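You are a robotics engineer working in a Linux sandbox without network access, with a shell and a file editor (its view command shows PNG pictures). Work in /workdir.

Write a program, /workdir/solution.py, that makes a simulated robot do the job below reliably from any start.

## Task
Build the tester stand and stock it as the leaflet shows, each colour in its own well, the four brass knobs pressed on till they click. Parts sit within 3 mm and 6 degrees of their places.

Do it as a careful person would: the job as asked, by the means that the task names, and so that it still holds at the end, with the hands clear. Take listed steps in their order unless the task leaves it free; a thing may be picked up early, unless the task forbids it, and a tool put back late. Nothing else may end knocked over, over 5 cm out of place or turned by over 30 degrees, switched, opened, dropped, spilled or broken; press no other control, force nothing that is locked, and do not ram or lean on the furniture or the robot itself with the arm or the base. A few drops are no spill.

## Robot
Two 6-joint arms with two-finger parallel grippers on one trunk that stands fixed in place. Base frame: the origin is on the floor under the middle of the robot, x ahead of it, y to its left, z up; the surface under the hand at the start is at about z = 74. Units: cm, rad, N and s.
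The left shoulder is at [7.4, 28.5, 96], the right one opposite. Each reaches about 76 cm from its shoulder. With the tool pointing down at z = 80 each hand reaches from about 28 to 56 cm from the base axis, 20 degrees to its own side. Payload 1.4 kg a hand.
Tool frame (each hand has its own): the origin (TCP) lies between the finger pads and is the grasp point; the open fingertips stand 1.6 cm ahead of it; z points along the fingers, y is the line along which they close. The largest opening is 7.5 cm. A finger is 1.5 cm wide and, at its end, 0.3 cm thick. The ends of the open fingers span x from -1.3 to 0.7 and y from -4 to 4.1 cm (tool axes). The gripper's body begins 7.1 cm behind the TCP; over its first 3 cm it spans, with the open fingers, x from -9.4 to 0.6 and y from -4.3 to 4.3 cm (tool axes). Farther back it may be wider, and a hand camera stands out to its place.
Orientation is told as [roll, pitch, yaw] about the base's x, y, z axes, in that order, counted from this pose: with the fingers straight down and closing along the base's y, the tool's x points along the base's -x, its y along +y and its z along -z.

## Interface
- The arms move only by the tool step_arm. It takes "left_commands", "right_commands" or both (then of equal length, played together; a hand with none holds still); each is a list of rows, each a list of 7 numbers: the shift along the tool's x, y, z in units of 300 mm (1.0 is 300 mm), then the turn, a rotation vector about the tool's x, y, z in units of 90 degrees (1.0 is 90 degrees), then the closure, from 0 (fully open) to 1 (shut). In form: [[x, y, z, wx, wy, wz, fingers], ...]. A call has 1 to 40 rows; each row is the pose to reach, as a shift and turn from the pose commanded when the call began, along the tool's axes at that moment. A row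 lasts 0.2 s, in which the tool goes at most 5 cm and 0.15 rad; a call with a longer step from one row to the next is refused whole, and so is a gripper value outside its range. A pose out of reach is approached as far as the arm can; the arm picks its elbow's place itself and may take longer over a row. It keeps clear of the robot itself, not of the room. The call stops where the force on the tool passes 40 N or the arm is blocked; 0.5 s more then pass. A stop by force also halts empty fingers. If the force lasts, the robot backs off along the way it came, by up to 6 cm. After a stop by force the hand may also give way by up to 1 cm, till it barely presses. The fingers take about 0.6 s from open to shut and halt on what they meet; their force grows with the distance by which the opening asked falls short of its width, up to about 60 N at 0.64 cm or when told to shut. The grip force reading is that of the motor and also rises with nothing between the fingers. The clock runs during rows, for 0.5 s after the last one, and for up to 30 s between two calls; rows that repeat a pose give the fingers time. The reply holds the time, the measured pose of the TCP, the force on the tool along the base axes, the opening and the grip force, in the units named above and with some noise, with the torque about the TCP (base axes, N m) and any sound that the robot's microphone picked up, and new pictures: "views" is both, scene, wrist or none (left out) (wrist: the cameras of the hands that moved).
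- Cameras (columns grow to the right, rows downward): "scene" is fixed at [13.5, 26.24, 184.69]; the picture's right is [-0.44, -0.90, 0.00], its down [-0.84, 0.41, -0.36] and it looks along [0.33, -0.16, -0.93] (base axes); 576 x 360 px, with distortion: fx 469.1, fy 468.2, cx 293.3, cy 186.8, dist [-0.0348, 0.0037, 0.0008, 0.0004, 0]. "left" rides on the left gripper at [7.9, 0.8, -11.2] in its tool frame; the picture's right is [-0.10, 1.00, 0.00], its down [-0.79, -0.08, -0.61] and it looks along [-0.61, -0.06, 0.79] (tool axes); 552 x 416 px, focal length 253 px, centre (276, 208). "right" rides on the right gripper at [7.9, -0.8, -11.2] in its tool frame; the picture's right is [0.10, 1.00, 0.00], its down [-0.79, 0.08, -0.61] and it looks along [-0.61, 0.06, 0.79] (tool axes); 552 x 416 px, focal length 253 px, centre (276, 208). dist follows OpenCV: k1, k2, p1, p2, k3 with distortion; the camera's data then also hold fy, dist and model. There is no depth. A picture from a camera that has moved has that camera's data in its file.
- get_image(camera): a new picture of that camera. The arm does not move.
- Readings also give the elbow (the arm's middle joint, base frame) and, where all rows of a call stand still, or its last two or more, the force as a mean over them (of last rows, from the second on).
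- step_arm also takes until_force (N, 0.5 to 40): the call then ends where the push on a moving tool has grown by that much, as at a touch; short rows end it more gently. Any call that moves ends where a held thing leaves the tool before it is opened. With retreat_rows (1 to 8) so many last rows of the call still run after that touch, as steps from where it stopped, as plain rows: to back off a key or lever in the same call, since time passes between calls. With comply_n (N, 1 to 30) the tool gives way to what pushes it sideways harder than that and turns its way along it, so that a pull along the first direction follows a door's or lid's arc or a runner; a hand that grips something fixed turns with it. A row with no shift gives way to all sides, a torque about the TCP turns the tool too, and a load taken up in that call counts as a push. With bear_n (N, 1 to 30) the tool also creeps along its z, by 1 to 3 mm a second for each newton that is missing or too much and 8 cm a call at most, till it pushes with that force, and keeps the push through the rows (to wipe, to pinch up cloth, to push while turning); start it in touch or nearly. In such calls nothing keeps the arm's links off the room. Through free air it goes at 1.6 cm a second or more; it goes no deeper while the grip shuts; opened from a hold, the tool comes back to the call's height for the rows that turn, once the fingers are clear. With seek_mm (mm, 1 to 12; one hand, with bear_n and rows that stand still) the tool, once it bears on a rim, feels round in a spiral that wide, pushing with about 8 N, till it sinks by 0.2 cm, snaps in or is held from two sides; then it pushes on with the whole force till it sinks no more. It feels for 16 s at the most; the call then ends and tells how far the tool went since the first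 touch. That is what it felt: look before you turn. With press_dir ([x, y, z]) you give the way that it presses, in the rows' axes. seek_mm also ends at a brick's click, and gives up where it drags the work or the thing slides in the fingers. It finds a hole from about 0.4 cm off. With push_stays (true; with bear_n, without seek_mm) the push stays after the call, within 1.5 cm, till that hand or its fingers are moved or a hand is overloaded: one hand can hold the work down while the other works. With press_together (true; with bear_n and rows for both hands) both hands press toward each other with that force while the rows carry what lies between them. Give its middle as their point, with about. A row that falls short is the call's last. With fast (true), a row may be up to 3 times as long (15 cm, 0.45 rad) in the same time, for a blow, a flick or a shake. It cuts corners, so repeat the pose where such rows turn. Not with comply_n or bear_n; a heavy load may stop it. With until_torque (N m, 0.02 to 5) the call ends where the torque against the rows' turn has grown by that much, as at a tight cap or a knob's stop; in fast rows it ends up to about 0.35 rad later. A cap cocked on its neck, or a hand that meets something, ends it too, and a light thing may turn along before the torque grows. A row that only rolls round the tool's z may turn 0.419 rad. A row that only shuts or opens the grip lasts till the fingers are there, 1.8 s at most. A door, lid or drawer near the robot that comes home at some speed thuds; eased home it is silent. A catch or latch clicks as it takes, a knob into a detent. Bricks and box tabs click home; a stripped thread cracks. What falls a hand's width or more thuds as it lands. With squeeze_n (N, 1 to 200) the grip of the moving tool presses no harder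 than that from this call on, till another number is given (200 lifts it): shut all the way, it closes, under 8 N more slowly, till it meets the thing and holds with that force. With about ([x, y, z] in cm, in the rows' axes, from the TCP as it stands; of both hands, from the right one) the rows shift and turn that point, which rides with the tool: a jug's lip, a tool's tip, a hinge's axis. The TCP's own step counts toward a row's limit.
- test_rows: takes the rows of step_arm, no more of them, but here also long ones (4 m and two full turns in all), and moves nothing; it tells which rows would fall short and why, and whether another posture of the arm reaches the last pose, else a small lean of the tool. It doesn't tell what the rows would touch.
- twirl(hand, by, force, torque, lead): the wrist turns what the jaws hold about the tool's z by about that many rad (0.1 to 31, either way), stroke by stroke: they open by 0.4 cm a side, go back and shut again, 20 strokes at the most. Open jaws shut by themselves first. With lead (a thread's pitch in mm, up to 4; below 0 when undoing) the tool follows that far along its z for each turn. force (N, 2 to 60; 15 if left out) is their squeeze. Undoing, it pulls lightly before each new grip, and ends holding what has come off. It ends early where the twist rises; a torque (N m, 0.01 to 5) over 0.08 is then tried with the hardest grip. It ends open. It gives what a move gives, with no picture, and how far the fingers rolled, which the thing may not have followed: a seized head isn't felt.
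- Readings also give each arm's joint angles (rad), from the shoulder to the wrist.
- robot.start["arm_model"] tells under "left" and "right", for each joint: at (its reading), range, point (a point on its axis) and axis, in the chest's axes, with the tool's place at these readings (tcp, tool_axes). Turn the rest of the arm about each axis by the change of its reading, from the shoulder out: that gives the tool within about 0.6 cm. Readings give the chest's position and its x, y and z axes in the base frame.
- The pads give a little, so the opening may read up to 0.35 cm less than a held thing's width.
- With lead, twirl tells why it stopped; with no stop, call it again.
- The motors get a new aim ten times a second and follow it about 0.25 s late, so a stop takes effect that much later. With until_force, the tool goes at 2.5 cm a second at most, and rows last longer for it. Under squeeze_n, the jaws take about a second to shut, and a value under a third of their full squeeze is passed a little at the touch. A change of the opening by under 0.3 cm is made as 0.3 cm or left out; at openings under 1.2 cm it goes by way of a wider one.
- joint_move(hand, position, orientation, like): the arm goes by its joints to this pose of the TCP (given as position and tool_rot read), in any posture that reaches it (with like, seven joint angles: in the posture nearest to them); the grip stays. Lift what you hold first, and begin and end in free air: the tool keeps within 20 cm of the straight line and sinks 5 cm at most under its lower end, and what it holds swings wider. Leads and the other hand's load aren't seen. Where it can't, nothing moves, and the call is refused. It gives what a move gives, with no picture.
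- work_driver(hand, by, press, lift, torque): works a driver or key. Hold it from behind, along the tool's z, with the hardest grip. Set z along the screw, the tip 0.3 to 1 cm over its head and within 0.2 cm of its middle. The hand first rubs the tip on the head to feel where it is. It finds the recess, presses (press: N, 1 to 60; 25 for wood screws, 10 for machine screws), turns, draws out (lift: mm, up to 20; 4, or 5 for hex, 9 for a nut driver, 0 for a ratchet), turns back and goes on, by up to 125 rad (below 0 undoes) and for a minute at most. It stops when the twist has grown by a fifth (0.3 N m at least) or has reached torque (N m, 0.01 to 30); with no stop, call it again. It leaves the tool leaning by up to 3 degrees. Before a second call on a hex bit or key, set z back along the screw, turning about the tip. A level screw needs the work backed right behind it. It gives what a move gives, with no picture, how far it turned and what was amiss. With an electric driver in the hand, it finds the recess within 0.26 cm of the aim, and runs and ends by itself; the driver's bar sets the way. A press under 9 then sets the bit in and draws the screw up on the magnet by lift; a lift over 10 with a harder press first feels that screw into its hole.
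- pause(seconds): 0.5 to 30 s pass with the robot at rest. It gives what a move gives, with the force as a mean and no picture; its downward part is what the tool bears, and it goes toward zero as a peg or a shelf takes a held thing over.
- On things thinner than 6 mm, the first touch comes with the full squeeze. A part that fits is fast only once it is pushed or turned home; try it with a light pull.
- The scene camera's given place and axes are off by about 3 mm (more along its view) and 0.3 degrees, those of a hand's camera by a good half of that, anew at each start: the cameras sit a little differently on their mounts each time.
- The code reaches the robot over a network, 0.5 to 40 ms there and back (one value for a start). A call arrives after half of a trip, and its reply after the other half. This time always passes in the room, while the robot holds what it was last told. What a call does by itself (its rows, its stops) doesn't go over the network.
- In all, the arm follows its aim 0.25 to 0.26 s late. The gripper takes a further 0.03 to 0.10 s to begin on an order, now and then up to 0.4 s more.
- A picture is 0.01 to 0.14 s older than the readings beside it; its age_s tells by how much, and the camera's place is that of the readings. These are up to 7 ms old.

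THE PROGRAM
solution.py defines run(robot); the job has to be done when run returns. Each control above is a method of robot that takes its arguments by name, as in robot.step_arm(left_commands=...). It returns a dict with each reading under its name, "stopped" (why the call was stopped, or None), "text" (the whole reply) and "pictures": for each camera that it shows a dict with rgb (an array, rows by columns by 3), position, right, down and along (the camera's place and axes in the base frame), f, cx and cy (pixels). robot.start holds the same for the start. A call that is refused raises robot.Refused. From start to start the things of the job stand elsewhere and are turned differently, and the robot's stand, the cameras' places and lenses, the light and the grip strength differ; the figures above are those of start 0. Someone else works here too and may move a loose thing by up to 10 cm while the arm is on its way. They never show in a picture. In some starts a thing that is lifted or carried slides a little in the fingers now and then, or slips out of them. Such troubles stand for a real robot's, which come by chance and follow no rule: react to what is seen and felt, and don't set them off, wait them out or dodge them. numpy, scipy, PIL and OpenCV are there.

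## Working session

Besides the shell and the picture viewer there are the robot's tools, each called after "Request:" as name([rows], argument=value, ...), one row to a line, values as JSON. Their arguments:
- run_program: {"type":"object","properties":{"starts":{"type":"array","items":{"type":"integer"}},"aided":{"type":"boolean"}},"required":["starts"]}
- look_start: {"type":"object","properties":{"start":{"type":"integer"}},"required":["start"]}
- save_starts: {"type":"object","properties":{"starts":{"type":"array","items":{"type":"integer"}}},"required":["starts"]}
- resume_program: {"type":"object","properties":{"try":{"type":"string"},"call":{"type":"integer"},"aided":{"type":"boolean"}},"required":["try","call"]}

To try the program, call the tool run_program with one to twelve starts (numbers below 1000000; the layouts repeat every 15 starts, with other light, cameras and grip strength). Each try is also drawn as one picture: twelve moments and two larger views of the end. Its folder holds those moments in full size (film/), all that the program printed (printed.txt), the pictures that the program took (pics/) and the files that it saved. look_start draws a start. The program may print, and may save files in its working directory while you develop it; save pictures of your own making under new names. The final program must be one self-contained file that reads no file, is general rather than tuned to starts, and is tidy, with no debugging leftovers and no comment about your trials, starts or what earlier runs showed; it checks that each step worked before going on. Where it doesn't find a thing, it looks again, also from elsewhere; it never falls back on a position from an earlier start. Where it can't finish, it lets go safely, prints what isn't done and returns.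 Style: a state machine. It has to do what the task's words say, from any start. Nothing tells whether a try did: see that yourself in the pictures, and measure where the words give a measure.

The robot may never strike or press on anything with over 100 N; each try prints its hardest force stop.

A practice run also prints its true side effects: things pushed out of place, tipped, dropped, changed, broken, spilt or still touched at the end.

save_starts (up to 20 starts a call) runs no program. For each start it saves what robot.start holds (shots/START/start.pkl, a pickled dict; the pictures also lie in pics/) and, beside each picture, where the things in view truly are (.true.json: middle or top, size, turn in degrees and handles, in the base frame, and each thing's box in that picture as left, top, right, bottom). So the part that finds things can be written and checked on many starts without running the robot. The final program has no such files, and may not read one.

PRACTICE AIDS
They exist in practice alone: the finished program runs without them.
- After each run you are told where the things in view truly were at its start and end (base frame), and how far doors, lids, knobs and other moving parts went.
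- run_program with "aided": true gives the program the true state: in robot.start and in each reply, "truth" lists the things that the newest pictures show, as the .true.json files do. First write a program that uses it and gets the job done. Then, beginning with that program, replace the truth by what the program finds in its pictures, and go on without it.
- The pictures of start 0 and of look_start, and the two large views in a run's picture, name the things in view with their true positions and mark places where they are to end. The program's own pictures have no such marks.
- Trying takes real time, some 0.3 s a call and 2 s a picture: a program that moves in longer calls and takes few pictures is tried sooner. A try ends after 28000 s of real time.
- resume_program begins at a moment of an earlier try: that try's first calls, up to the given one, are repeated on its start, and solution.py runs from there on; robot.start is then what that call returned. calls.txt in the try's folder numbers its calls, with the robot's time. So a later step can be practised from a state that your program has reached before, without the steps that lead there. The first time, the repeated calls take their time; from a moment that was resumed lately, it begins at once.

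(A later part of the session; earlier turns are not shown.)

Request:
run_program(starts=[111,112,113,114,115,116,117,118,119,120,121,122], aided=true)

```text
start 111: the program ran to its end; ended at 1580 s after 758 calls; force stops 0; side effects: none; picture: runs/047_start111/film.png
truly, at the start (base frame, cm): tester stand base middle [45.4, -2.8, 75.2], turned -91.0 degrees; stepped side panel middle [64.0, 20.0, 80.2], turned -91.0 degrees; stepped side panel middle [63.9, 14.5, 80.2], turned -91.0 degrees; plain shelf middle [35.9, 31.2, 74.7], turned -100.0 degrees; slotted shelf middle [51.8, 34.0, 74.7], turned -87.0 degrees; name board middle [62.6, 30.3, 80.6], turned -91.0 degrees; pink tester middle [47.0, -29.7, 78.1], turned 108.0 degrees; purple tester middle [33.3, -22.3, 78.1], turned -101.0 degrees; red tester middle [45.7, -38.5, 78.1], turned 172.0 degrees; green tester middle [33.6, -38.2, 78.1], turned -11.0 degrees; orange tester middle [40.7, -24.4, 78.1], turned 84.0 degrees; blue tester middle [40.0, -30.4, 78.1], turned -36.0 degrees; blotter holder middle [58.2, -26.8, 78.8], turned -79.0 degrees; blotter holder middle [59.0, -31.3, 78.8], turned -79.0 degrees; blotter holder middle [59.9, -35.7, 78.8], turned -79.0 degrees; blotter holder middle [60.8, -40.1, 78.8], turned -79.0 degrees
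truly, at the end (base frame, cm): tester stand base middle [45.4, -2.8, 75.2], turned -91.0 degrees; stepped side panel middle [48.6, 9.7, 80.4], turned -91.0 degrees; stepped side panel middle [48.2, -15.3, 80.4], turned -91.0 degrees; plain shelf middle [45.5, -2.8, 80.1], turned -91.0 degrees; slotted shelf middle [51.1, -2.8, 84.5], turned -91.0 degrees; name board middle [52.9, -2.8, 90.3], turned -91.0 degrees; pink tester middle [45.6, 4.2, 84.0], turned 141.0 degrees; purple tester middle [45.4, -2.8, 84.0], turned -111.0 degrees; red tester middle [45.3, -9.7, 84.0], turned -179.0 degrees; green tester middle [50.5, 4.2, 88.4], turned 86.0 degrees; orange tester middle [50.4, -2.8, 88.4], turned 96.0 degrees; blue tester middle [50.2, -9.8, 88.4], turned -35.0 degrees; blotter holder middle [38.6, -12.6, 79.4], turned -90.0 degrees; blotter holder middle [38.7, -8.7, 79.4], turned -92.0 degrees; blotter holder middle [38.8, -4.7, 79.4], turned -90.0 degrees; blotter holder middle [38.8, -0.7, 79.4], turned -89.0 degrees
The stand is built and stocked.

start 112: the program ran to its end; ended at 1596 s after 767 calls; force stops 0; side effects: none; picture: runs/047_start112/film.png
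truly, at the start (base frame, cm): tester stand base middle [46.2, 0.6, 75.2], turned -95.0 degrees; stepped side panel middle [68.5, 28.6, 80.2], turned -93.0 degrees; stepped side panel middle [68.2, 23.1, 80.2], turned -93.0 degrees; plain shelf middle [36.3, 38.0, 74.7], turned -113.0 degrees; slotted shelf middle [54.2, 37.6, 74.7], turned -100.0 degrees; name board middle [67.5, 39.0, 80.6], turned -93.0 degrees; pink tester middle [47.4, -25.8, 78.1], turned 106.0 degrees; purple tester middle [34.4, -20.6, 78.1], turned -75.0 degrees; red tester middle [47.8, -31.9, 78.1], turned 162.0 degrees; green tester middle [29.2, -29.1, 78.1], turned 6.0 degrees; orange tester middle [43.6, -19.4, 78.1], turned 89.0 degrees; blue tester middle [41.7, -30.2, 78.1], turned -40.0 degrees; blotter holder middle [58.5, -20.5, 78.8], turned -81.0 degrees; blotter holder middle [59.2, -24.9, 78.8], turned -81.0 degrees; blotter holder middle [59.9, -29.4, 78.8], turned -81.0 degrees; blotter holder middle [60.6, -33.8, 78.8], turned -81.0 degrees
truly, at the end (base frame, cm): tester stand base middle [43.6, 2.0, 75.2], turned -93.0 degrees; stepped side panel middle [47.4, 14.3, 80.4], turned -94.0 degrees; stepped side panel middle [45.9, -10.6, 80.4], turned -93.0 degrees; plain shelf middle [43.7, 2.0, 80.1], turned -93.0 degrees; slotted shelf middle [49.3, 1.7, 84.5], turned -93.0 degrees; name board middle [51.2, 1.6, 90.3], turned -93.0 degrees; pink tester middle [44.1, 8.9, 84.0], turned 146.0 degrees; purple tester middle [43.7, 2.0, 84.0], turned -35.0 degrees; red tester middle [43.3, -5.0, 84.0], turned 178.0 degrees; green tester middle [49.0, 8.8, 88.4], turned 59.0 degrees; orange tester middle [48.5, 1.8, 88.4], turned 82.0 degrees; blue tester middle [48.2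, -5.2, 88.4], turned -38.0 degrees; blotter holder middle [36.4, -7.5, 79.4], turned -93.0 degrees; blotter holder middle [36.7, -3.5, 79.4], turned -92.0 degrees; blotter holder middle [36.9, 0.4, 79.4], turned -92.0 degrees; blotter holder middle [37.1, 4.4, 79.4], turned -94.0 degrees
The stand is built and stocked.

start 113: the program ran to its end; ended at 1466 s after 701 calls; force stops 0; side effects: none; picture: runs/047_start113/film.png
truly, at the start (base frame, cm): tester stand base middle [47.0, -8.1, 75.2], turned -87.0 degrees; stepped side panel middle [65.0, 20.3, 80.2], turned -77.0 degrees; stepped side panel middle [66.3, 14.9, 80.2], turned -77.0 degrees; plain shelf middle [34.5, 26.2, 74.7], turned -99.0 degrees; slotted shelf middle [48.3, 27.9, 74.7], turned -91.0 degrees; name board middle [61.3, 30.0, 80.6], turned -77.0 degrees; pink tester middle [48.9, -35.4, 78.1], turned 99.0 degrees; purple tester middle [32.1, -23.4, 78.1], turned -58.0 degrees; red tester middle [48.7, -41.5, 78.1], turned -162.0 degrees; green tester middle [28.0, -32.1, 78.1], turned 39.0 degrees; orange tester middle [41.7, -28.1, 78.1], turned 82.0 degrees; blue tester middle [39.5, -35.4, 78.1], turned -34.0 degrees; blotter holder middle [62.3, -29.3, 78.8], turned -85.0 degrees; blotter holder middle [62.6, -33.8, 78.8], turned -85.0 degrees; blotter holder middle [63.0, -38.2, 78.8], turned -85.0 degrees; blotter holder middle [63.4, -42.7, 78.8], turned -85.0 degrees
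truly, at the end (base frame, cm): tester stand base middle [47.0, -8.1, 75.2], turned -87.0 degrees; stepped side panel middle [49.3, 4.6, 80.4], turned -87.0 degrees; stepped side panel middle [50.7, -20.4, 80.4], turned -87.0 degrees; plain shelf middle [47.1, -8.1, 80.1], turned -87.0 degrees; slotted shelf middle [52.7, -7.8, 84.5], turned -87.0 degrees; name board middle [54.6, -7.7, 90.3], turned -87.0 degrees; pink tester middle [46.6, -1.1, 84.0], turned 136.0 degrees; purple tester middle [47.0, -8.1, 84.0], turned -122.0 degrees; red tester middle [47.4, -15.1, 84.0], turned -140.0 degrees; green tester middle [51.6, -0.8, 88.4], turned 94.0 degrees; orange tester middle [52.0, -7.8, 88.4], turned 77.0 degrees; blue tester middle [52.3, -14.8, 88.4], turned -35.0 degrees; blotter holder middle [41.0, -18.5, 79.4], turned -88.0 degrees; blotter holder middle [40.8, -14.5, 79.4], turned -85.0 degrees; blotter holder middle [40.5, -10.5, 79.4], turned -85.0 degrees; blotter holder middle [40.3, -6.5, 79.4], turned -86.0 degrees
The stand is built and stocked.

start 114: the program ran to its end; ended at 1569 s after 772 calls; force stops 0; side effects: none; picture: runs/047_start114/film.png
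truly, at the start (base frame, cm): tester stand base middle [45.5, -4.2, 75.2], turned -93.0 degrees; stepped side panel middle [65.5, 22.8, 80.2], turned -89.0 degrees; stepped side panel middle [65.7, 17.3, 80.2], turned -89.0 degrees; plain shelf middle [34.5, 32.1, 74.7], turned -110.0 degrees; slotted shelf middle [51.6, 28.2, 74.7], turned -80.0 degrees; name board middle [63.8, 33.1, 80.6], turned -89.0 degrees; pink tester middle [46.8, -30.0, 78.1], turned 112.0 degrees; purple tester middle [35.2, -24.7, 78.1], turned -90.0 degrees; red tester middle [47.8, -37.7, 78.1], turned 161.0 degrees; green tester middle [40.7, -36.6, 78.1], turned 7.0 degrees; orange tester middle [47.6, -23.9, 78.1], turned 50.0 degrees; blue tester middle [29.3, -19.4, 78.1], turned -74.0 degrees; blotter holder middle [61.6, -28.5, 78.8], turned -102.0 degrees; blotter holder middle [60.6, -32.9, 78.8], turned -102.0 degrees; blotter holder middle [59.7, -37.4, 78.8], turned -102.0 degrees; blotter holder middle [58.8, -41.8, 78.8], turned -102.0 degrees
truly, at the end (base frame, cm): tester stand base middle [45.5, -4.2, 75.2], turned -93.0 degrees; stepped side panel middle [49.3, 8.1, 80.4], turned -93.0 degrees; stepped side panel middle [47.8, -16.9, 80.4], turned -93.0 degrees; plain shelf middle [45.6, -4.2, 80.1], turned -93.0 degrees; slotted shelf middle [51.2, -4.6, 84.5], turned -93.0 degrees; name board middle [53.1, -4.6, 90.3], turned -93.0 degrees; pink tester middle [46.0, 2.8, 84.0], turned 140.0 degrees; purple tester middle [45.6, -4.2, 84.0], turned -105.0 degrees; red tester middle [45.2, -11.1, 84.0], turned -177.0 degrees; green tester middle [50.9, 2.5, 88.4], turned 50.0 degrees; orange tester middle [50.5, -4.5, 88.4], turned 40.0 degrees; blue tester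 middle [50.1, -11.5, 88.4], turned -19.0 degrees; blotter holder middle [38.4, -13.8, 79.4], turned -92.0 degrees; blotter holder middle [38.6, -9.8, 79.4], turned -91.0 degrees; blotter holder middle [38.8, -5.8, 79.4], turned -92.0 degrees; blotter holder middle [39.0, -1.8, 79.4], turned -95.0 degrees
The stand is built and stocked.

start 115: the program ran to its end; ended at 1564 s after 743 calls; force stops 0; side effects: none; picture: runs/047_start115/film.png
truly, at the start (base frame, cm): tester stand base middle [47.6, -3.8, 75.2], turned -96.0 degrees; stepped side panel middle [72.5, 19.9, 80.2], turned -88.0 degrees; stepped side panel middle [72.6, 14.4, 80.2], turned -88.0 degrees; plain shelf middle [37.0, 30.0, 74.7], turned -72.0 degrees; slotted shelf middle [55.8, 31.8, 74.7], turned -98.0 degrees; name board middle [70.6, 30.1, 80.6], turned -88.0 degrees; pink tester middle [47.8, -31.6, 78.1], turned 116.0 degrees; purple tester middle [31.0, -20.9, 78.1], turned -73.0 degrees; red tester middle [34.0, -38.6, 78.1], turned 168.0 degrees; green tester middle [31.6, -32.3, 78.1], turned -2.0 degrees; orange tester middle [43.8, -23.8, 78.1], turned 37.0 degrees; blue tester middle [41.0, -33.9, 78.1], turned -35.0 degrees; blotter holder middle [59.6, -24.1, 78.8], turned -84.0 degrees; blotter holder middle [60.1, -28.6, 78.8], turned -84.0 degrees; blotter holder middle [60.6, -33.1, 78.8], turned -84.0 degrees; blotter holder middle [61.1, -37.5, 78.8], turned -84.0 degrees
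truly, at the end (base frame, cm): tester stand base middle [43.7, -3.2, 75.2], turned -75.0 degrees; stepped side panel middle [43.5, 9.6, 80.4], turned -75.0 degrees; stepped side panel middle [49.7, -14.6, 80.4], turned -75.0 degrees; plain shelf middle [43.8, -3.2, 80.1], turned -76.0 degrees; slotted shelf middle [49.2, -1.8, 84.5], turned -76.0 degrees; name board middle [51.2, -1.3, 90.3], turned -76.0 degrees; pink tester middle [42.0, 3.5, 84.0], turned 140.0 degrees; purple tester middle [43.7, -3.2, 84.0], turned -38.0 degrees; red tester middle [45.5, -10.0, 84.0], turned -127.0 degrees; green tester middle [46.7, 4.8, 88.4], turned 99.0 degrees; orange tester middle [48.5, -2.0, 88.4], turned 49.0 degrees; blue tester middle [50.2, -8.8, 88.4], turned -4.0 degrees; blotter holder middle [39.8, -14.6, 79.4], turned -75.0 degrees; blotter holder middle [38.8, -10.7, 79.4], turned -75.0 degrees; blotter holder middle [37.8, -6.8, 79.4], turned -76.0 degrees; blotter holder middle [36.8, -3.0, 79.4], turned -75.0 degrees
The stand is built and stocked.

start 116: the program ran to its end; ended at 1508 s after 719 calls; force stops 0; side effects: none; picture: runs/047_start116/film.png
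truly, at the start (base frame, cm): tester stand base middle [51.4, -8.1, 75.2], turned -94.0 degrees; stepped side panel middle [66.8, 18.0, 80.2], turned -87.0 degrees; stepped side panel middle [67.1, 12.5, 80.2], turned -87.0 degrees; plain shelf middle [31.0, 23.4, 74.7], turned -107.0 degrees; slotted shelf middle [49.6, 26.6, 74.7], turned -87.0 degrees; name board middle [64.7, 28.2, 80.6], turned -87.0 degrees; pink tester middle [46.4, -35.6, 78.1], turned 120.0 degrees; purple tester middle [36.9, -30.2, 78.1], turned -89.0 degrees; red tester middle [50.3, -46.6, 78.1], turned 180.0 degrees; green tester middle [30.0, -31.1, 78.1], turned 16.0 degrees; orange tester middle [48.6, -29.1, 78.1], turned 81.0 degrees; blue tester middle [27.3, -23.1, 78.1], turned -3.0 degrees; blotter holder middle [62.9, -33.3, 78.8], turned -97.0 degrees; blotter holder middle [62.4, -37.8, 78.8], turned -97.0 degrees; blotter holder middle [61.8, -42.2, 78.8], turned -97.0 degrees; blotter holder middle [61.3, -46.7, 78.8], turned -97.0 degrees
truly, at the end (base frame, cm): tester stand base middle [48.1, -7.1, 75.2], turned -80.0 degrees; stepped side panel middle [49.0, 5.8, 80.4], turned -80.0 degrees; stepped side panel middle [53.3, -18.9, 80.4], turned -80.0 degrees; plain shelf middle [48.2, -7.1, 80.1], turned -80.0 degrees; slotted shelf middle [53.7, -6.1, 84.5], turned -80.0 degrees; name board middle [55.6, -5.8, 90.3], turned -80.0 degrees; pink tester middle [47.0, -0.2, 84.0], turned 133.0 degrees; purple tester middle [48.2, -7.1, 84.0], turned -79.0 degrees; red tester middle [49.4, -14.0, 84.0], turned -142.0 degrees; green tester middle [51.9, 0.6, 88.4], turned 93.0 degrees; orange tester middle [53.0, -6.2, 88.4], turned 85.0 degrees; blue tester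 middle [54.2, -13.2, 88.4], turned -92.0 degrees; blotter holder middle [43.3, -18.1, 79.4], turned -80.0 degrees; blotter holder middle [42.7, -14.1, 79.4], turned -80.0 degrees; blotter holder middle [41.9, -10.2, 79.4], turned -81.0 degrees; blotter holder middle [41.3, -6.3, 79.4], turned -81.0 degrees
The stand is built and stocked.

start 117: the program ran to its end; ended at 1587 s after 752 calls; force stops 0; side effects: none; picture: runs/047_start117/film.png
truly, at the start (base frame, cm): tester stand base middle [45.1, -3.2, 75.2], turned -100.0 degrees; stepped side panel middle [69.5, 22.2, 80.2], turned -86.0 degrees; stepped side panel middle [69.8, 16.7, 80.2], turned -86.0 degrees; plain shelf middle [35.6, 29.8, 74.7], turned -116.0 degrees; slotted shelf middle [50.3, 31.7, 74.7], turned -86.0 degrees; name board middle [67.4, 32.4, 80.6], turned -86.0 degrees; pink tester middle [46.5, -31.8, 78.1], turned 97.0 degrees; purple tester middle [33.7, -23.7, 78.1], turned -104.0 degrees; red tester middle [48.6, -36.6, 78.1], turned -179.0 degrees; green tester middle [30.3, -29.6, 78.1], turned 33.0 degrees; orange tester middle [42.4, -23.7, 78.1], turned 60.0 degrees; blue tester middle [40.7, -29.6, 78.1], turned -33.0 degrees; blotter holder middle [61.8, -26.8, 78.8], turned -104.0 degrees; blotter holder middle [60.7, -31.2, 78.8], turned -104.0 degrees; blotter holder middle [59.6, -35.6, 78.8], turned -104.0 degrees; blotter holder middle [58.5, -39.9, 78.8], turned -104.0 degrees
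truly, at the end (base frame, cm): tester stand base middle [42.8, -3.2, 75.2], turned -92.0 degrees; stepped side panel middle [46.2, 9.2, 80.4], turned -92.0 degrees; stepped side panel middle [45.4, -15.8, 80.4], turned -92.0 degrees; plain shelf middle [42.9, -3.3, 80.1], turned -92.0 degrees; slotted shelf middle [48.5, -3.4, 84.5], turned -92.0 degrees; name board middle [50.4, -3.4, 90.3], turned -92.0 degrees; pink tester middle [43.1, 3.7, 84.0], turned 128.0 degrees; purple tester middle [42.9, -3.3, 84.0], turned -85.0 degrees; red tester middle [42.6, -10.3, 84.0], turned -164.0 degrees; green tester middle [48.1, 3.6, 88.4], turned 82.0 degrees; orange tester middle [47.8, -3.3, 88.4], turned 48.0 degrees; blue tester middle [47.5, -10.4, 88.4], turned -28.0 degrees; blotter holder middle [35.8, -13.0, 79.4], turned -91.0 degrees; blotter holder middle [36.0, -9.0, 79.4], turned -91.0 degrees; blotter holder middle [36.1, -5.0, 79.4], turned -88.0 degrees; blotter holder middle [36.2, -1.0, 79.4], turned -96.0 degrees
The stand is built and stocked.

start 118: the program ran to its end; ended at 1604 s after 754 calls; force stops 0; side effects: none; picture: runs/047_start118/film.png
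truly, at the start (base frame, cm): tester stand base middle [48.3, -9.6, 75.2], turned -92.0 degrees; stepped side panel middle [66.3, 19.4, 80.2], turned -69.0 degrees; stepped side panel middle [68.3, 14.3, 80.2], turned -69.0 degrees; plain shelf middle [37.5, 26.0, 74.7], turned -103.0 degrees; slotted shelf middle [49.1, 24.5, 74.7], turned -90.0 degrees; name board middle [61.2, 28.5, 80.6], turned -69.0 degrees; pink tester middle [49.0, -35.7, 78.1], turned 89.0 degrees; purple tester middle [30.2, -28.3, 78.1], turned -87.0 degrees; red tester middle [46.4, -40.9, 78.1], turned 169.0 degrees; green tester middle [32.6, -33.5, 78.1], turned -27.0 degrees; orange tester middle [50.0, -29.7, 78.1], turned 72.0 degrees; blue tester middle [40.6, -37.3, 78.1], turned -60.0 degrees; blotter holder middle [62.6, -31.8, 78.8], turned -99.0 degrees; blotter holder middle [62.0, -36.3, 78.8], turned -99.0 degrees; blotter holder middle [61.3, -40.7, 78.8], turned -99.0 degrees; blotter holder middle [60.6, -45.2, 78.8], turned -99.0 degrees
truly, at the end (base frame, cm): tester stand base middle [45.1, -10.0, 75.2], turned -79.0 degrees; stepped side panel middle [45.7, 2.9, 80.4], turned -79.0 degrees; stepped side panel middle [50.5, -21.6, 80.4], turned -79.0 degrees; plain shelf middle [45.2, -10.0, 80.1], turned -79.0 degrees; slotted shelf middle [50.7, -8.8, 84.5], turned -79.0 degrees; name board middle [52.6, -8.5, 90.3], turned -79.0 degrees; pink tester middle [43.8, -3.1, 84.0], turned 113.0 degrees; purple tester middle [45.2, -9.9, 84.0], turned -1.0 degrees; red tester middle [46.6, -16.8, 84.0], turned -154.0 degrees; green tester middle [48.6, -2.1, 88.4], turned -82.0 degrees; orange tester middle [50.0, -9.0, 88.4], turned 85.0 degrees; blue tester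 middle [40.1, -29.0, 75.5], turned -113.0 degrees; blotter holder middle [40.6, -21.1, 79.4], turned -79.0 degrees; blotter holder middle [39.8, -17.1, 79.4], turned -75.0 degrees; blotter holder middle [39.1, -13.2, 79.4], turned -75.0 degrees; blotter holder middle [38.3, -9.3, 79.4], turned -78.0 degrees
Giving up: the blue tester has fallen out of reach.
Not done: the blue tester.

start 119: the program ran to its end; ended at 1518 s after 749 calls; force stops 0; side effects: none; picture: runs/047_start119/film.png
truly, at the start (base frame, cm): tester stand base middle [51.9, 1.6, 75.2], turned -78.0 degrees; stepped side panel middle [67.3, 30.7, 80.2], turned -68.0 degrees; stepped side panel middle [69.4, 25.6, 80.2], turned -68.0 degrees; plain shelf middle [31.7, 29.2, 74.7], turned -83.0 degrees; slotted shelf middle [48.7, 37.1, 74.7], turned -91.0 degrees; name board middle [62.0, 39.7, 80.6], turned -68.0 degrees; pink tester middle [46.0, -25.5, 78.1], turned 111.0 degrees; purple tester middle [32.5, -20.4, 78.1], turned -86.0 degrees; red tester middle [46.5, -33.5, 78.1], turned 156.0 degrees; green tester middle [30.9, -29.2, 78.1], turned 28.0 degrees; orange tester middle [46.0, -19.5, 78.1], turned 57.0 degrees; blue tester middle [38.9, -19.4, 78.1], turned -72.0 degrees; blotter holder middle [57.0, -22.2, 78.8], turned -82.0 degrees; blotter holder middle [57.6, -26.6, 78.8], turned -82.0 degrees; blotter holder middle [58.2, -31.1, 78.8], turned -82.0 degrees; blotter holder middle [58.8, -35.5, 78.8], turned -82.0 degrees
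truly, at the end (base frame, cm): tester stand base middle [51.9, 1.6, 75.2], turned -78.0 degrees; stepped side panel middle [52.3, 14.5, 80.4], turned -78.0 degrees; stepped side panel middle [57.4, -9.9, 80.4], turned -78.0 degrees; plain shelf middle [52.0, 1.7, 80.1], turned -78.0 degrees; slotted shelf middle [57.4, 2.8, 84.5], turned -78.0 degrees; name board middle [59.3, 3.2, 90.3], turned -78.0 degrees; pink tester middle [50.6, 8.6, 84.0], turned 145.0 degrees; purple tester middle [51.9, 1.7, 84.0], turned -56.0 degrees; red tester middle [53.3, -5.2, 84.0], turned -173.0 degrees; green tester middle [55.4, 9.5, 88.4], turned 91.0 degrees; orange tester middle [56.8, 2.7, 88.4], turned 63.0 degrees; blue tester middle [58.2, -4.2, 88.4], turned -106.0 degrees; blotter holder middle [47.5, -9.5, 79.4], turned -77.0 degrees; blotter holder middle [46.7, -5.6, 79.4], turned -75.0 degrees; blotter holder middle [45.8, -1.7, 79.4], turned -79.0 degrees; blotter holder middle [45.0, 2.3, 79.4], turned -82.0 degrees
The stand is built and stocked.

start 120: the program ran to its end; ended at 1422 s after 685 calls; force stops 0; side effects: none; picture: runs/047_start120/film.png
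truly, at the start (base frame, cm): tester stand base middle [49.2, 1.0, 75.2], turned -96.0 degrees; stepped side panel middle [67.6, 29.9, 80.2], turned -75.0 degrees; stepped side panel middle [69.1, 24.6, 80.2], turned -75.0 degrees; plain shelf middle [32.0, 34.4, 74.7], turned -88.0 degrees; slotted shelf middle [52.0, 38.5, 74.7], turned -90.0 degrees; name board middle [63.4, 39.4, 80.6], turned -75.0 degrees; pink tester middle [46.4, -25.6, 78.1], turned 110.0 degrees; purple tester middle [37.1, -19.7, 78.1], turned -57.0 degrees; red tester middle [45.3, -32.1, 78.1], turned 172.0 degrees; green tester middle [37.8, -32.4, 78.1], turned 36.0 degrees; orange tester middle [48.3, -19.7, 78.1], turned 53.0 degrees; blue tester middle [36.7, -25.5, 78.1], turned -30.0 degrees; blotter holder middle [58.7, -21.5, 78.8], turned -91.0 degrees; blotter holder middle [58.6, -26.0, 78.8], turned -91.0 degrees; blotter holder middle [58.6, -30.5, 78.8], turned -91.0 degrees; blotter holder middle [58.5, -35.0, 78.8], turned -91.0 degrees
truly, at the end (base frame, cm): tester stand base middle [46.2, 2.6, 75.2], turned -93.0 degrees; stepped side panel middle [49.9, 15.0, 80.4], turned -93.0 degrees; stepped side panel middle [48.6, -10.0, 80.4], turned -93.0 degrees; plain shelf middle [46.3, 2.6, 80.1], turned -93.0 degrees; slotted shelf middle [51.9, 2.4, 84.5], turned -93.0 degrees; name board middle [53.8, 2.2, 90.3], turned -93.0 degrees; pink tester middle [46.7, 9.5, 84.0], turned 144.0 degrees; purple tester middle [46.3, 2.6, 84.0], turned -49.0 degrees; red tester middle [45.9, -4.4, 84.0], turned -178.0 degrees; green tester middle [51.6, 9.4, 88.4], turned 123.0 degrees; orange tester middle [51.2, 2.4, 88.4], turned 38.0 degrees; blue tester middle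 [50.8, -4.7, 88.4], turned -71.0 degrees; blotter holder middle [39.1, -7.0, 79.4], turned -90.0 degrees; blotter holder middle [39.3, -3.0, 79.4], turned -93.0 degrees; blotter holder middle [39.5, 1.0, 79.4], turned -94.0 degrees; blotter holder middle [39.7, 5.0, 79.4], turned -94.0 degrees
The stand is built and stocked.

start 121: the program ran to its end; ended at 1517 s after 754 calls; force stops 0; side effects: none; picture: runs/047_start121/film.png
truly, at the start (base frame, cm): tester stand base middle [49.9, -9.6, 75.2], turned -90.0 degrees; stepped side panel middle [62.5, 21.3, 80.2], turned -102.0 degrees; stepped side panel middle [61.4, 15.9, 80.2], turned -102.0 degrees; plain shelf middle [33.6, 26.1, 74.7], turned -63.0 degrees; slotted shelf middle [49.3, 24.5, 74.7], turned -86.0 degrees; name board middle [63.1, 31.6, 80.6], turned -102.0 degrees; pink tester middle [47.2, -36.9, 78.1], turned 98.0 degrees; purple tester middle [36.3, -21.9, 78.1], turned -87.0 degrees; red tester middle [49.5, -45.6, 78.1], turned 176.0 degrees; green tester middle [32.5, -34.5, 78.1], turned 31.0 degrees; orange tester middle [34.0, -28.7, 78.1], turned 46.0 degrees; blue tester middle [27.1, -23.9, 78.1], turned -60.0 degrees; blotter holder middle [61.9, -33.2, 78.8], turned -100.0 degrees; blotter holder middle [61.2, -37.6, 78.8], turned -100.0 degrees; blotter holder middle [60.4, -42.0, 78.8], turned -100.0 degrees; blotter holder middle [59.6, -46.5, 78.8], turned -100.0 degrees
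truly, at the end (base frame, cm): tester stand base middle [46.2, -10.8, 75.2], turned -70.0 degrees; stepped side panel middle [44.7, 2.0, 80.4], turned -70.0 degrees; stepped side panel middle [53.4, -21.4, 80.4], turned -70.0 degrees; plain shelf middle [46.3, -10.8, 80.1], turned -70.0 degrees; slotted shelf middle [51.6, -8.8, 84.5], turned -69.0 degrees; name board middle [53.4, -8.2, 90.3], turned -69.0 degrees; pink tester middle [43.8, -4.3, 84.0], turned 127.0 degrees; purple tester middle [46.2, -10.8, 84.0], turned -76.0 degrees; red tester middle [48.7, -17.4, 84.0], turned -142.0 degrees; green tester middle [48.4, -2.5, 88.4], turned -17.0 degrees; orange tester middle [50.9, -9.0, 88.4], turned 122.0 degrees; blue tester middle [53.3, -15.6, 88.4], turned -129.0 degrees; blotter holder middle [43.5, -22.4, 79.4], turned -69.0 degrees; blotter holder middle [42.1, -18.7, 79.4], turned -69.0 degrees; blotter holder middle [40.7, -14.9, 79.4], turned -69.0 degrees; blotter holder middle [39.4, -11.2, 79.4], turned -70.0 degrees
The stand is built and stocked.

start 122: the program ran to its end; ended at 1461 s after 707 calls; force stops 0; side effects: none; picture: runs/047_start122/film.png
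truly, at the start (base frame, cm): tester stand base middle [46.2, 0.9, 75.2], turned -83.0 degrees; stepped side panel middle [63.9, 29.4, 80.2], turned -79.0 degrees; stepped side panel middle [65.0, 24.0, 80.2], turned -79.0 degrees; plain shelf middle [28.4, 34.0, 74.7], turned -118.0 degrees; slotted shelf middle [49.0, 36.6, 74.7], turned -90.0 degrees; name board middle [60.5, 39.2, 80.6], turned -79.0 degrees; pink tester middle [48.1, -25.4, 78.1], turned 112.0 degrees; purple tester middle [33.4, -20.3, 78.1], turned -86.0 degrees; red tester middle [51.2, -36.9, 78.1], turned -168.0 degrees; green tester middle [29.4, -32.5, 78.1], turned -13.0 degrees; orange tester middle [48.1, -19.2, 78.1], turned 75.0 degrees; blue tester middle [41.6, -22.1, 78.1], turned -40.0 degrees; blotter holder middle [61.4, -21.6, 78.8], turned -87.0 degrees; blotter holder middle [61.6, -26.1, 78.8], turned -87.0 degrees; blotter holder middle [61.9, -30.6, 78.8], turned -87.0 degrees; blotter holder middle [62.2, -35.1, 78.8], turned -87.0 degrees
truly, at the end (base frame, cm): tester stand base middle [46.2, 0.9, 75.2], turned -83.0 degrees; stepped side panel middle [47.8, 13.7, 80.4], turned -83.0 degrees; stepped side panel middle [50.7, -11.1, 80.4], turned -83.0 degrees; plain shelf middle [46.3, 1.0, 80.1], turned -83.0 degrees; slotted shelf middle [51.9, 1.6, 84.5], turned -83.0 degrees; name board middle [53.7, 1.9, 90.3], turned -83.0 degrees; pink tester middle [45.5, 7.9, 84.0], turned 150.0 degrees; purple tester middle [46.3, 1.0, 84.0], turned -59.0 degrees; red tester middle [47.1, -6.0, 84.0], turned -142.0 degrees; green tester middle [50.4, 8.5, 88.4], turned 52.0 degrees; orange tester middle [51.1, 1.6, 88.4], turned 68.0 degrees; blue tester middle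 [52.0, -5.4, 88.4], turned -37.0 degrees; blotter holder middle [40.8, -9.8, 79.4], turned -84.0 degrees; blotter holder middle [40.3, -5.8, 79.4], turned -83.0 degrees; blotter holder middle [39.9, -1.9, 79.4], turned -83.0 degrees; blotter holder middle [39.4, 2.1, 79.4], turned -82.0 degrees
The stand is built and stocked.
```

```bash
cd /workdir; grep -H "SLIDE" runs/047_*/log.txt | cut -c6-150 | head -20; grep -H TROUBLE runs/047_*/log.txt | sed 's/runs.047_//; s/.log.txt//' | cut -c1-150 | head -50; python3 dev/B.py 047_start118 | tr '|' '\n' | tail -28
```

```text
047_start111/log.txt:     SLIDE base 0.83/192 0.88/161 [0. 0. 0. 0. 0. 0.]
047_start111/log.txt:     SLIDE base 0.74/487 0.75/487 [0. 0. 0. 0. 0. 0.]
047_start111/log.txt:     SLIDE base 0.76/521 0.78/531 [0. 0. 0. 0. 0. 0.]
047_start113/log.txt:     SLIDE base 0.90/572 0.92/538 [0. 0. 0. 0. 0. 0.]
047_start114/log.txt:     SLIDE base 0.81/949 0.82/950 [0. 0. 0. 0. 0. 0.]
047_start114/log.txt:     SLIDE base 0.77/791 0.79/758 [0. 0. 0. 0. 0. 0.]
047_start115/log.txt:     SLIDE base 0.89/283 0.90/283 [0. 0. 0. 0. 0. 0.]
047_start115/log.txt:     SLIDE base 0.77/470 0.79/457 [0. 0. 0. 0. 0. 0.]
047_start116/log.txt:     SLIDE base 0.90/41 0.98/48 [0. 0. 0. 0. 0. 0.]
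047_start116/log.txt:     SLIDED base 0.74/463 0.78/472 [ 0.1  0.4 -0.  -0.   0.   0. ]
047_start116/log.txt:     SLIDE base 0.77/788 0.80/790 [0. 0. 0. 0. 0. 0.]
047_start117/log.txt:     SLIDE base 0.85/196 0.87/196 [0. 0. 0. 0. 0. 0.]
047_start117/log.txt:     SLIDE base 0.80/524 0.81/537 [0. 0. 0. 0. 0. 0.]
047_start117/log.txt:     SLIDE base 0.78/503 0.79/514 [0. 0. 0. 0. 0. 0.]
047_start118/log.txt:     SLIDE tray 0.83/504 0.84/455 [0. 0. 0. 0. 0. 0.]
047_start119/log.txt:     SLIDE base 0.93/40 1.00/43 [0. 0. 0. 0. 0. 0.]
047_start119/log.txt:     SLIDED base 0.90/42 1.00/44 [  1.6 -40.7  -0.   -0.    0.   -0.7]
047_start119/log.txt:     SLIDED base 0.72/54 1.00/45 [  4.4 -45.2  -0.    0.    0.   -0.4]
047_start119/log.txt:     SLIDE base 0.95/40 1.00/43 [0. 0. 0. 0. 0. 0.]
047_start119/log.txt:     SLIDE base 0.73/781 0.74/758 [0. 0. 0. 0. 0. 0.]
start111:== c644 t1324 RECOVER blotter holder (3) TROUBLE the blotter holder didn't go in
start114:== c261 t545 RECOVER knob (14) TROUBLE the knob didn't go in
start114:== c298 t602 RECOVER knob (14) TROUBLE the knob didn't go in
start114:== c435 t868 RECOVER green tester (11) TROUBLE the green tester didn't go in
start115:== c94 t223 RECOVER plain shelf (18) TROUBLE the plain shelf isn't to be seen
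start117:== c220 t468 RECOVER knob (15) TROUBLE the knob didn't go in
start117:== c422 t862 RECOVER orange tester (10) TROUBLE the right arm stopped in row 5 (right hand): the held thing left the tool; the commanded pose
start117:== c655 t1357 RECOVER blotter holder (3) TROUBLE the blotter holder didn't go in
start118:== c424 t864 RECOVER blue tester (9) TROUBLE the right arm stopped in row 8 (right hand): the held thing left the tool; the commanded pose is
start118:== c622 t1282 RECOVER blotter holder (3) TROUBLE the blotter holder isn't to be seen
start118:== c674 t1387 RECOVER blue tester (1) TROUBLE the blue tester has fallen out of reach
start118:== c680 t1405 RECOVER blue tester (1) TROUBLE the blue tester has fallen out of reach
start118:== c686 t1420 RECOVER blue tester (1) TROUBLE the blue tester has fallen out of reach
start118:== c692 t1435 RECOVER blue tester (1) TROUBLE the blue tester has fallen out of reach
start118:== c698 t1451 RECOVER blue tester (1) TROUBLE the blue tester has fallen out of reach
start118:== c704 t1467 RECOVER blue tester (1) TROUBLE the blue tester has fallen out of reach
start118:== c710 t1482 RECOVER blue tester (1) TROUBLE the blue tester has fallen out of reach
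start118:== c716 t1497 RECOVER blue tester (1) TROUBLE the blue tester has fallen out of reach
start118:== c722 t1512 RECOVER blue tester (1) TROUBLE the blue tester has fallen out of reach
start118:== c728 t1528 RECOVER blue tester (1) TROUBLE the blue tester has fallen out of reach
start118:== c734 t1544 RECOVER blue tester (1) TROUBLE the blue tester has fallen out of reach
start118:== c740 t1560 RECOVER blue tester (1) TROUBLE the blue tester has fallen out of reach
start119:== c218 t437 RECOVER slotted shelf (17) TROUBLE the slotted shelf didn't go in
start119:== c271 t540 RECOVER knob (16) TROUBLE the right arm stopped in row 2 (right hand): the arm was blocked; the commanded pose is now the measur
start120:== c193 t414 RECOVER knob (16) TROUBLE the right arm stopped in row 2 (right hand): the arm was blocked; the commanded pose is now the measur
start122:== c297 t598 RECOVER knob (13) TROUBLE the knob didn't go in
 c462 blue te 
 c462 purple  r0.3/20.. 
 c491 blue te 
 c491 red tes r0.0/20. 
 c515 blue te 
 c515 blotter r0.1/30. 
 c541 blue te 
 c541 blotter r0.2/30. 
 c567 blue te 
 c567 blotter r0.2/30.. 
 c599 blue te 
 c599 blotter r0.2/30. !c622 blotter holder isn't to be seen. 
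 c644 blue te 
 c644 jar r0.1/15..~ 
 c674 blue te !c674 blue tester has fallen out of reach 
 c680 blue te !c680 blue tester has fallen out of reach 
 c686 blue te !c686 blue tester has fallen out of reach 
 c692 blue te !c692 blue tester has fallen out of reach 
 c698 blue te !c698 blue tester has fallen out of reach 
 c704 blue te !c704 blue tester has fallen out of reach 
 c710 blue te !c710 blue tester has fallen out of reach 
 c716 blue te !c716 blue tester has fallen out of reach 
 c722 blue te !c722 blue tester has fallen out of reach 
 c728 blue te !c728 blue tester has fallen out of reach 
 c734 blue te !c734 blue tester has fallen out of reach 
 c740 blue te !c740 blue tester has fallen out of reach 
 c746 blue te !c746 GIVEUP  
 c746  == end c754 t1604
```

```bash
cd /workdir; sed -n 132,232p src/50_plan.py; grep -n "SLIDED" -B6 -A8 runs/047_start119/log.txt | cut -c1-190 | head -50; python3 tmp/mm.py 0.45 3 047_start118:679r 047_start118:677r 047_start118:676r; ls runs/047_start118/o06[78]*
```

```text
def way_out(T):
    """The direction in which an open hand leaves a grasp: between straight up and back along the fingers."""
    way = UP - T[..., :3, 2]
    return way / norm(way, axis=-1, keepdims=True)


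def backed(T, distance):
    return frame(p=distance * way_out(T)) @ T


class Grip:
    """The ways to hold one kind of thing: pinch points and tool angles in the thing's axes.

    size is its width between the pads, and stand_off how far the open hand backs away to be clear of it.
    stands tells whether it stays upright on the bare table. If it topples when dropped, fallen is the grip for it then.
    low tells that it lies below its neighbours, which then must neither hide it nor stand between the fingers.
    """

    FALLEN_PITCHES = (-68, -60, -55, -50, -45, 50, 55, 60, 65, 75, 90, 100, 110, 120)

    def __init__(self, shape, points, yaws, pitches, size, opening, squeeze,
                 weight=0, stand_off=4.5, balance=None, round_thing=False, stands=True, topples=False, low=False):
        self.size, self.opening, self.squeeze, self.weight, self.stand_off = size, opening, squeeze, weight, stand_off
        self.round, self.stands, self.low, self.fallen = round_thing, stands, low, None
        if topples:
            points_then = np.add(points, 0.2 * UP)
            self.fallen = Grip(shape, points_then, yaws, self.FALLEN_PITCHES, size, opening, squeeze, round_thing=True, low=True)
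        self.spins = frame(rot_z(rad(np.arange(-180, 180, 7.5) if round_thing else np.zeros(1))))
        index, yaw, pitch = grid(range(len(points)), yaws, pitches)
        at = np.array(points, float)[index.astype(int)]
        poses = tool_pose(at, rad(yaw), rad(pitch)) @ frame(p=-PINCH)
        lever = 0 if balance is None else norm(at[:, :2] - balance, axis=1)
        costs = ((pitch - 15) / 40) ** 2 + (lever / 3.5) ** 2
        free = [(shape.distance(centres) - BODY_SPHERES[:, 3]).min() > 1 for centres in apply(poses, BODY_SPHERES[:, :3])]
        self.poses, self.costs = poses[free], costs[free]


def awkwardness(arm, poses, lift, grip, things=None):
    """A cost for working at each tool pose: seeing between the fingers, rising by lift and backing away with the fingers open."""
    stages = [shift(z=lift) @ poses, backed(poses, grip.stand_off)]
    if things is not None:
        stages += [shift(z=0.4) @ poses, backed(poses, 2.0)]
    joints = [arm.joints_for(T) for T in stages]
    room = np.min([joint_room(q) for q in joints], 0)
    _, _, elbow, _, bend, roll = np.moveaxis(joints[0], -1, 0)
    costs = 3 * np.maximum(1 - room / 0.3, 0) ** 2 + 10 * np.maximum(1.1 - elbow, 0) ** 2 + 0.5 * bend ** 2 + 0.1 * roll ** 2
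    for hold in arm.shunned:
        costs += 4 * (norm(apply(poses, WRIST_IN_TOOL) - apply(hold, WRIST_IN_TOOL), axis=-1) < 2.5)
    costs[room < 0.03] = np.inf
    usable = np.isfinite(costs)
    if things is not None and usable.any():
        hands = [(q, grip.opening) for q in joints] + [(joints[2], grip.size)] * grip.low
        gap = np.min([arm.clearance(q[usable], things, width, load=False, cap=1.2) for q, width in hands], 0)
        sight = apply(poses[usable], np.linspace(arm.camera.place[:3, 3], PINCH, 18)[1:-3])
        costs[usable] += np.where(gap > 0.05, 6 * np.maximum(1 - gap / 0.8, 0) ** 2, np.inf)
        costs[usable] += (20 if grip.low else 2) * np.clip(1 - clearance(sight, np.zeros(14), things, cap=0.7) / 0.7, 0, 1)
    return costs


class Grasp:
    """An arm's best way to hold a thing at several sites, each the thing's pose, how far it is lifted and what is around."""

    def __init__(self, arm, thing, sites):
        grip = thing.grip.fallen if thing.fallen else thing.grip
        total, spins = grip.costs.copy(), []
        for pose, lift, things in sites:
            live = np.isfinite(total)
            costs = np.full((len(total), len(grip.spins)), np.inf)
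            costs[live] = awkwardness(arm, (pose @ grip.spins)[None] @ grip.poses[live, None], lift, grip, things)
            total += costs.min(1)
            spins.append(costs.argmin(1))
        best = total.argmin()
        self.arm, self.thing, self.cost = arm, thing, total[best]
        self.holds = [grip.spins[spin[best]] @ grip.poses[best] for spin in spins]


def best_grasp(arms, thing, sites):
    return min((Grasp(arm, thing, sites) for arm in arms), key=lambda grasp: grasp.cost)


PANEL_GRIP = Grip(PANEL, [*lattice((1.2, 2.2, 3.4), 0, (6.5, 7.6)), *lattice((-4, -2.5, -1), 0, 3.2)], 0, range(5, 75, 5),
                  size=1.2, opening=2.6, squeeze=45, weight=0.6, stand_off=5.5, balance=(0.9, 0))
PLAIN_GRIP = Grip(PLAIN_SHELF, lattice(0, (-2, 0, 2, 4), 1.3), (-90, 90), range(-35, 50, 5),
                  size=5.0, opening=6.8, squeeze=50, weight=1.2, balance=(0, 0))
SLOTTED_GRIP = Grip(SLOTTED_SHELF, lattice(0, (-2, 0, 2, 4), 1.3), (-90, 90), range(-35, 50, 5),
                    size=5.6, opening=7.4, squeeze=50, weight=1.3, balance=(0, 0))
BOARD_GRIP = Grip(BOARD, lattice(0, (0, 2, 3.5, 5, 6.3), (10.5, 9)), -90, range(10, 90, 5),
                  size=0.4, opening=3.6, squeeze=60, weight=0.5, stand_off=5.5, balance=(0, 0), stands=False)
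KNOB_GRIP = Grip(KNOB, [(0, 0, 1.3)], 0, range(10, 60, 5), size=1.36, opening=3.0, squeeze=45, weight=0.1, round_thing=True)
HOLDER_GRIP = Grip(HOLDER, [(0, 0, 2.6)], range(-60, 61, 10), range(10, 60, 5),
                   size=1.2, opening=2.6, squeeze=50, weight=0.1, stand_off=6.5, stands=False)
TESTER_GRIP = Grip(tester_bottle("red"), [(0, 0, 7.3)], 0, range(10, 65, 5),
                   size=1.7, opening=3.8, squeeze=30, weight=0.5, round_thing=True, topples=True)
JAR_GRIP = Grip(JAR, [(0, 0, 3.4)], 0, range(10, 60, 5), size=4.15, opening=6.2, squeeze=30, weight=0.7, round_thing=True, topples=True)
BASE_GRIP = Grip(BASE, [(FRONT_ROW_X, 13.05, BASE_TOP + 0.4)], 0, range(5, 55, 5), size=3.95, opening=5.4, squeeze=60)
RACK_GRIP = Grip(RACK, lattice((-4.6, -3.4, -2.0), np.mean(POCKET_YS) - 0.12, RACK_TOP + 0.1), 0, range(10, 58, 3),
                 size=4.1, opening=4.85, squeeze=60)
318-     SLIDE base 0.93/40 1.00/43 [0. 0. 0. 0. 0. 0.]
319-   pic c195 l: slotted 0.85/241/0.4 [ 0.1  0.   0.1 -0.   0.   0. ]; !slotted 0.85/239/0.3 [ 0.1  0.   0.1 -0.   0.2  0. ]; !slotted 0.85/241/0.2 [ 0.1  0.   0.1 -0.1  0.1  0. ]
320-   pic c195 r: slotted 0.86/290/0.9 [ 0.3 -0.4 -0.6 -0.   0.2  0. ]; side pa 0.87/94/0.5 [-0.  -0.1 -0.2 -0.1  0.1 -0.1]; side pa 0.86/112/0.4 [ 0.2 -0.1  0.   0.1 -0.1 -0.1]
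321-      true [ 5.69 -0.19 13.5 ] z[86.7, 88.4] yaw0 est [ 5.76 -0.18 13.61] yaw-0.1
322-     miss 1.5 [ 0.7  0.6 -0.   0.1 -0.4 -0.1] h0.89
323-  c196 app 045 left[-1  1 -1  0 -1  0] [ 0.1 -0.3 -0.1] drift[ 3  0 -2 -4  3 -1]
324:     SLIDED base 0.90/42 1.00/44 [  1.6 -40.7  -0.   -0.    0.   -0.7]
325-   pic c197 l: slotted 0.85/241/0.4 [ 0.1  0.   0.1 -0.   0.  -0. ]
326-   pic c197 r: slotted 0.83/291/0.7 [ 0.6  0.1 -0.5 -0.1  0.2 -0. ]; !slotted 0.82/292/0.4 [ 0.8 -0.  -0.5 -0.   0.2 -0. ]; !slotted 0.82/291/0.5 [ 0.6 -0.1 -0.5 -0.   0.2  0.1]; side pa
327-      true [ 5.8  -0.11 13.5 ] z[86.7, 88.4] yaw0 est [ 5.7  -0.11 13.6 ] yaw0.1
328-     miss 2.5 [ 1.2 -0.1 -0.  -0.  -0.2 -0.4] h0.89
329-  c198 app 0345 left[  0   1 -10  -2   2  -4] [ 2.2 -1.1  3.2] drift[ 3  0 -2 -5  3 -2]
330-  c199 app 0345 left[ 0 -1  2 -1  4  3] [-0.2 -0.4  0.4] drift[ 3  0 -2 -5  4 -1]
331-  c200 app 045 left[0 0 0 0 0 4] [ 0.2 -0.2 -0.1] drift[ 2  0 -2 -5  4  0]
332:     SLIDED base 0.72/54 1.00/45 [  4.4 -45.2  -0.    0.    0.   -0.4]
333-   pic c201 l: slotted 0.85/239/0.6 [0.1 0.1 0.2 0.  0.  0. ]
334-   pic c201 r: !base 0.93/283/4.9; slotted 0.85/290/0.8 [ 0.6  0.3 -0.6 -0.   0.2 -0.1]; side pa 0.89/93/0.3 [-0.1 -0.1 -0.1 -0.1  0.  -0.1]; side pa 0.90/112/0.3 [ 0.2  0.1  0.1  0.  -0
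335-      true [ 5.92 -0.03 13.3 ] z[86.4, 88.2] yaw0 est [ 5.83 -0.05 13.38] yaw-0.2
336-     miss 0.9 [-0.4 -0.5  0.   0.   0.3 -0. ] h0.67
337-== c201 t407 INSERT slotted shelf (17)
338-  c202 409.1 l sink.follow n2 dq[ 0 14 -1  1  2  2] p[57.38  5.32 87.84] w5.55 F[-6.0, 1.0, 0.0] 
339-  c203 410.0 l sink.bear n2 dq[ 0  0 -1  1 -3 -1] p[57.38  5.3  87.87] w5.55 F[4.2, -1.1, 3.2] 
340-  c204 414.6 l wiggle n20 dq[ 0  3 -3  3  2  0] p[57.37  5.31 87.79] w5.55 F[-12.0, 3.4, 0.6] 
runs/047_start118/o0670l.jpg
runs/047_start118/o0670r.jpg
runs/047_start118/o0674l.jpg
runs/047_start118/o0674r.jpg
runs/047_start118/o0676r.jpg
runs/047_start118/o0678r.jpg
runs/047_start118/o0680r.jpg
runs/047_start118/o0682r.jpg
runs/047_start118/o0684r.jpg
runs/047_start118/o0686r.jpg
runs/047_start118/o0688r.jpg
```

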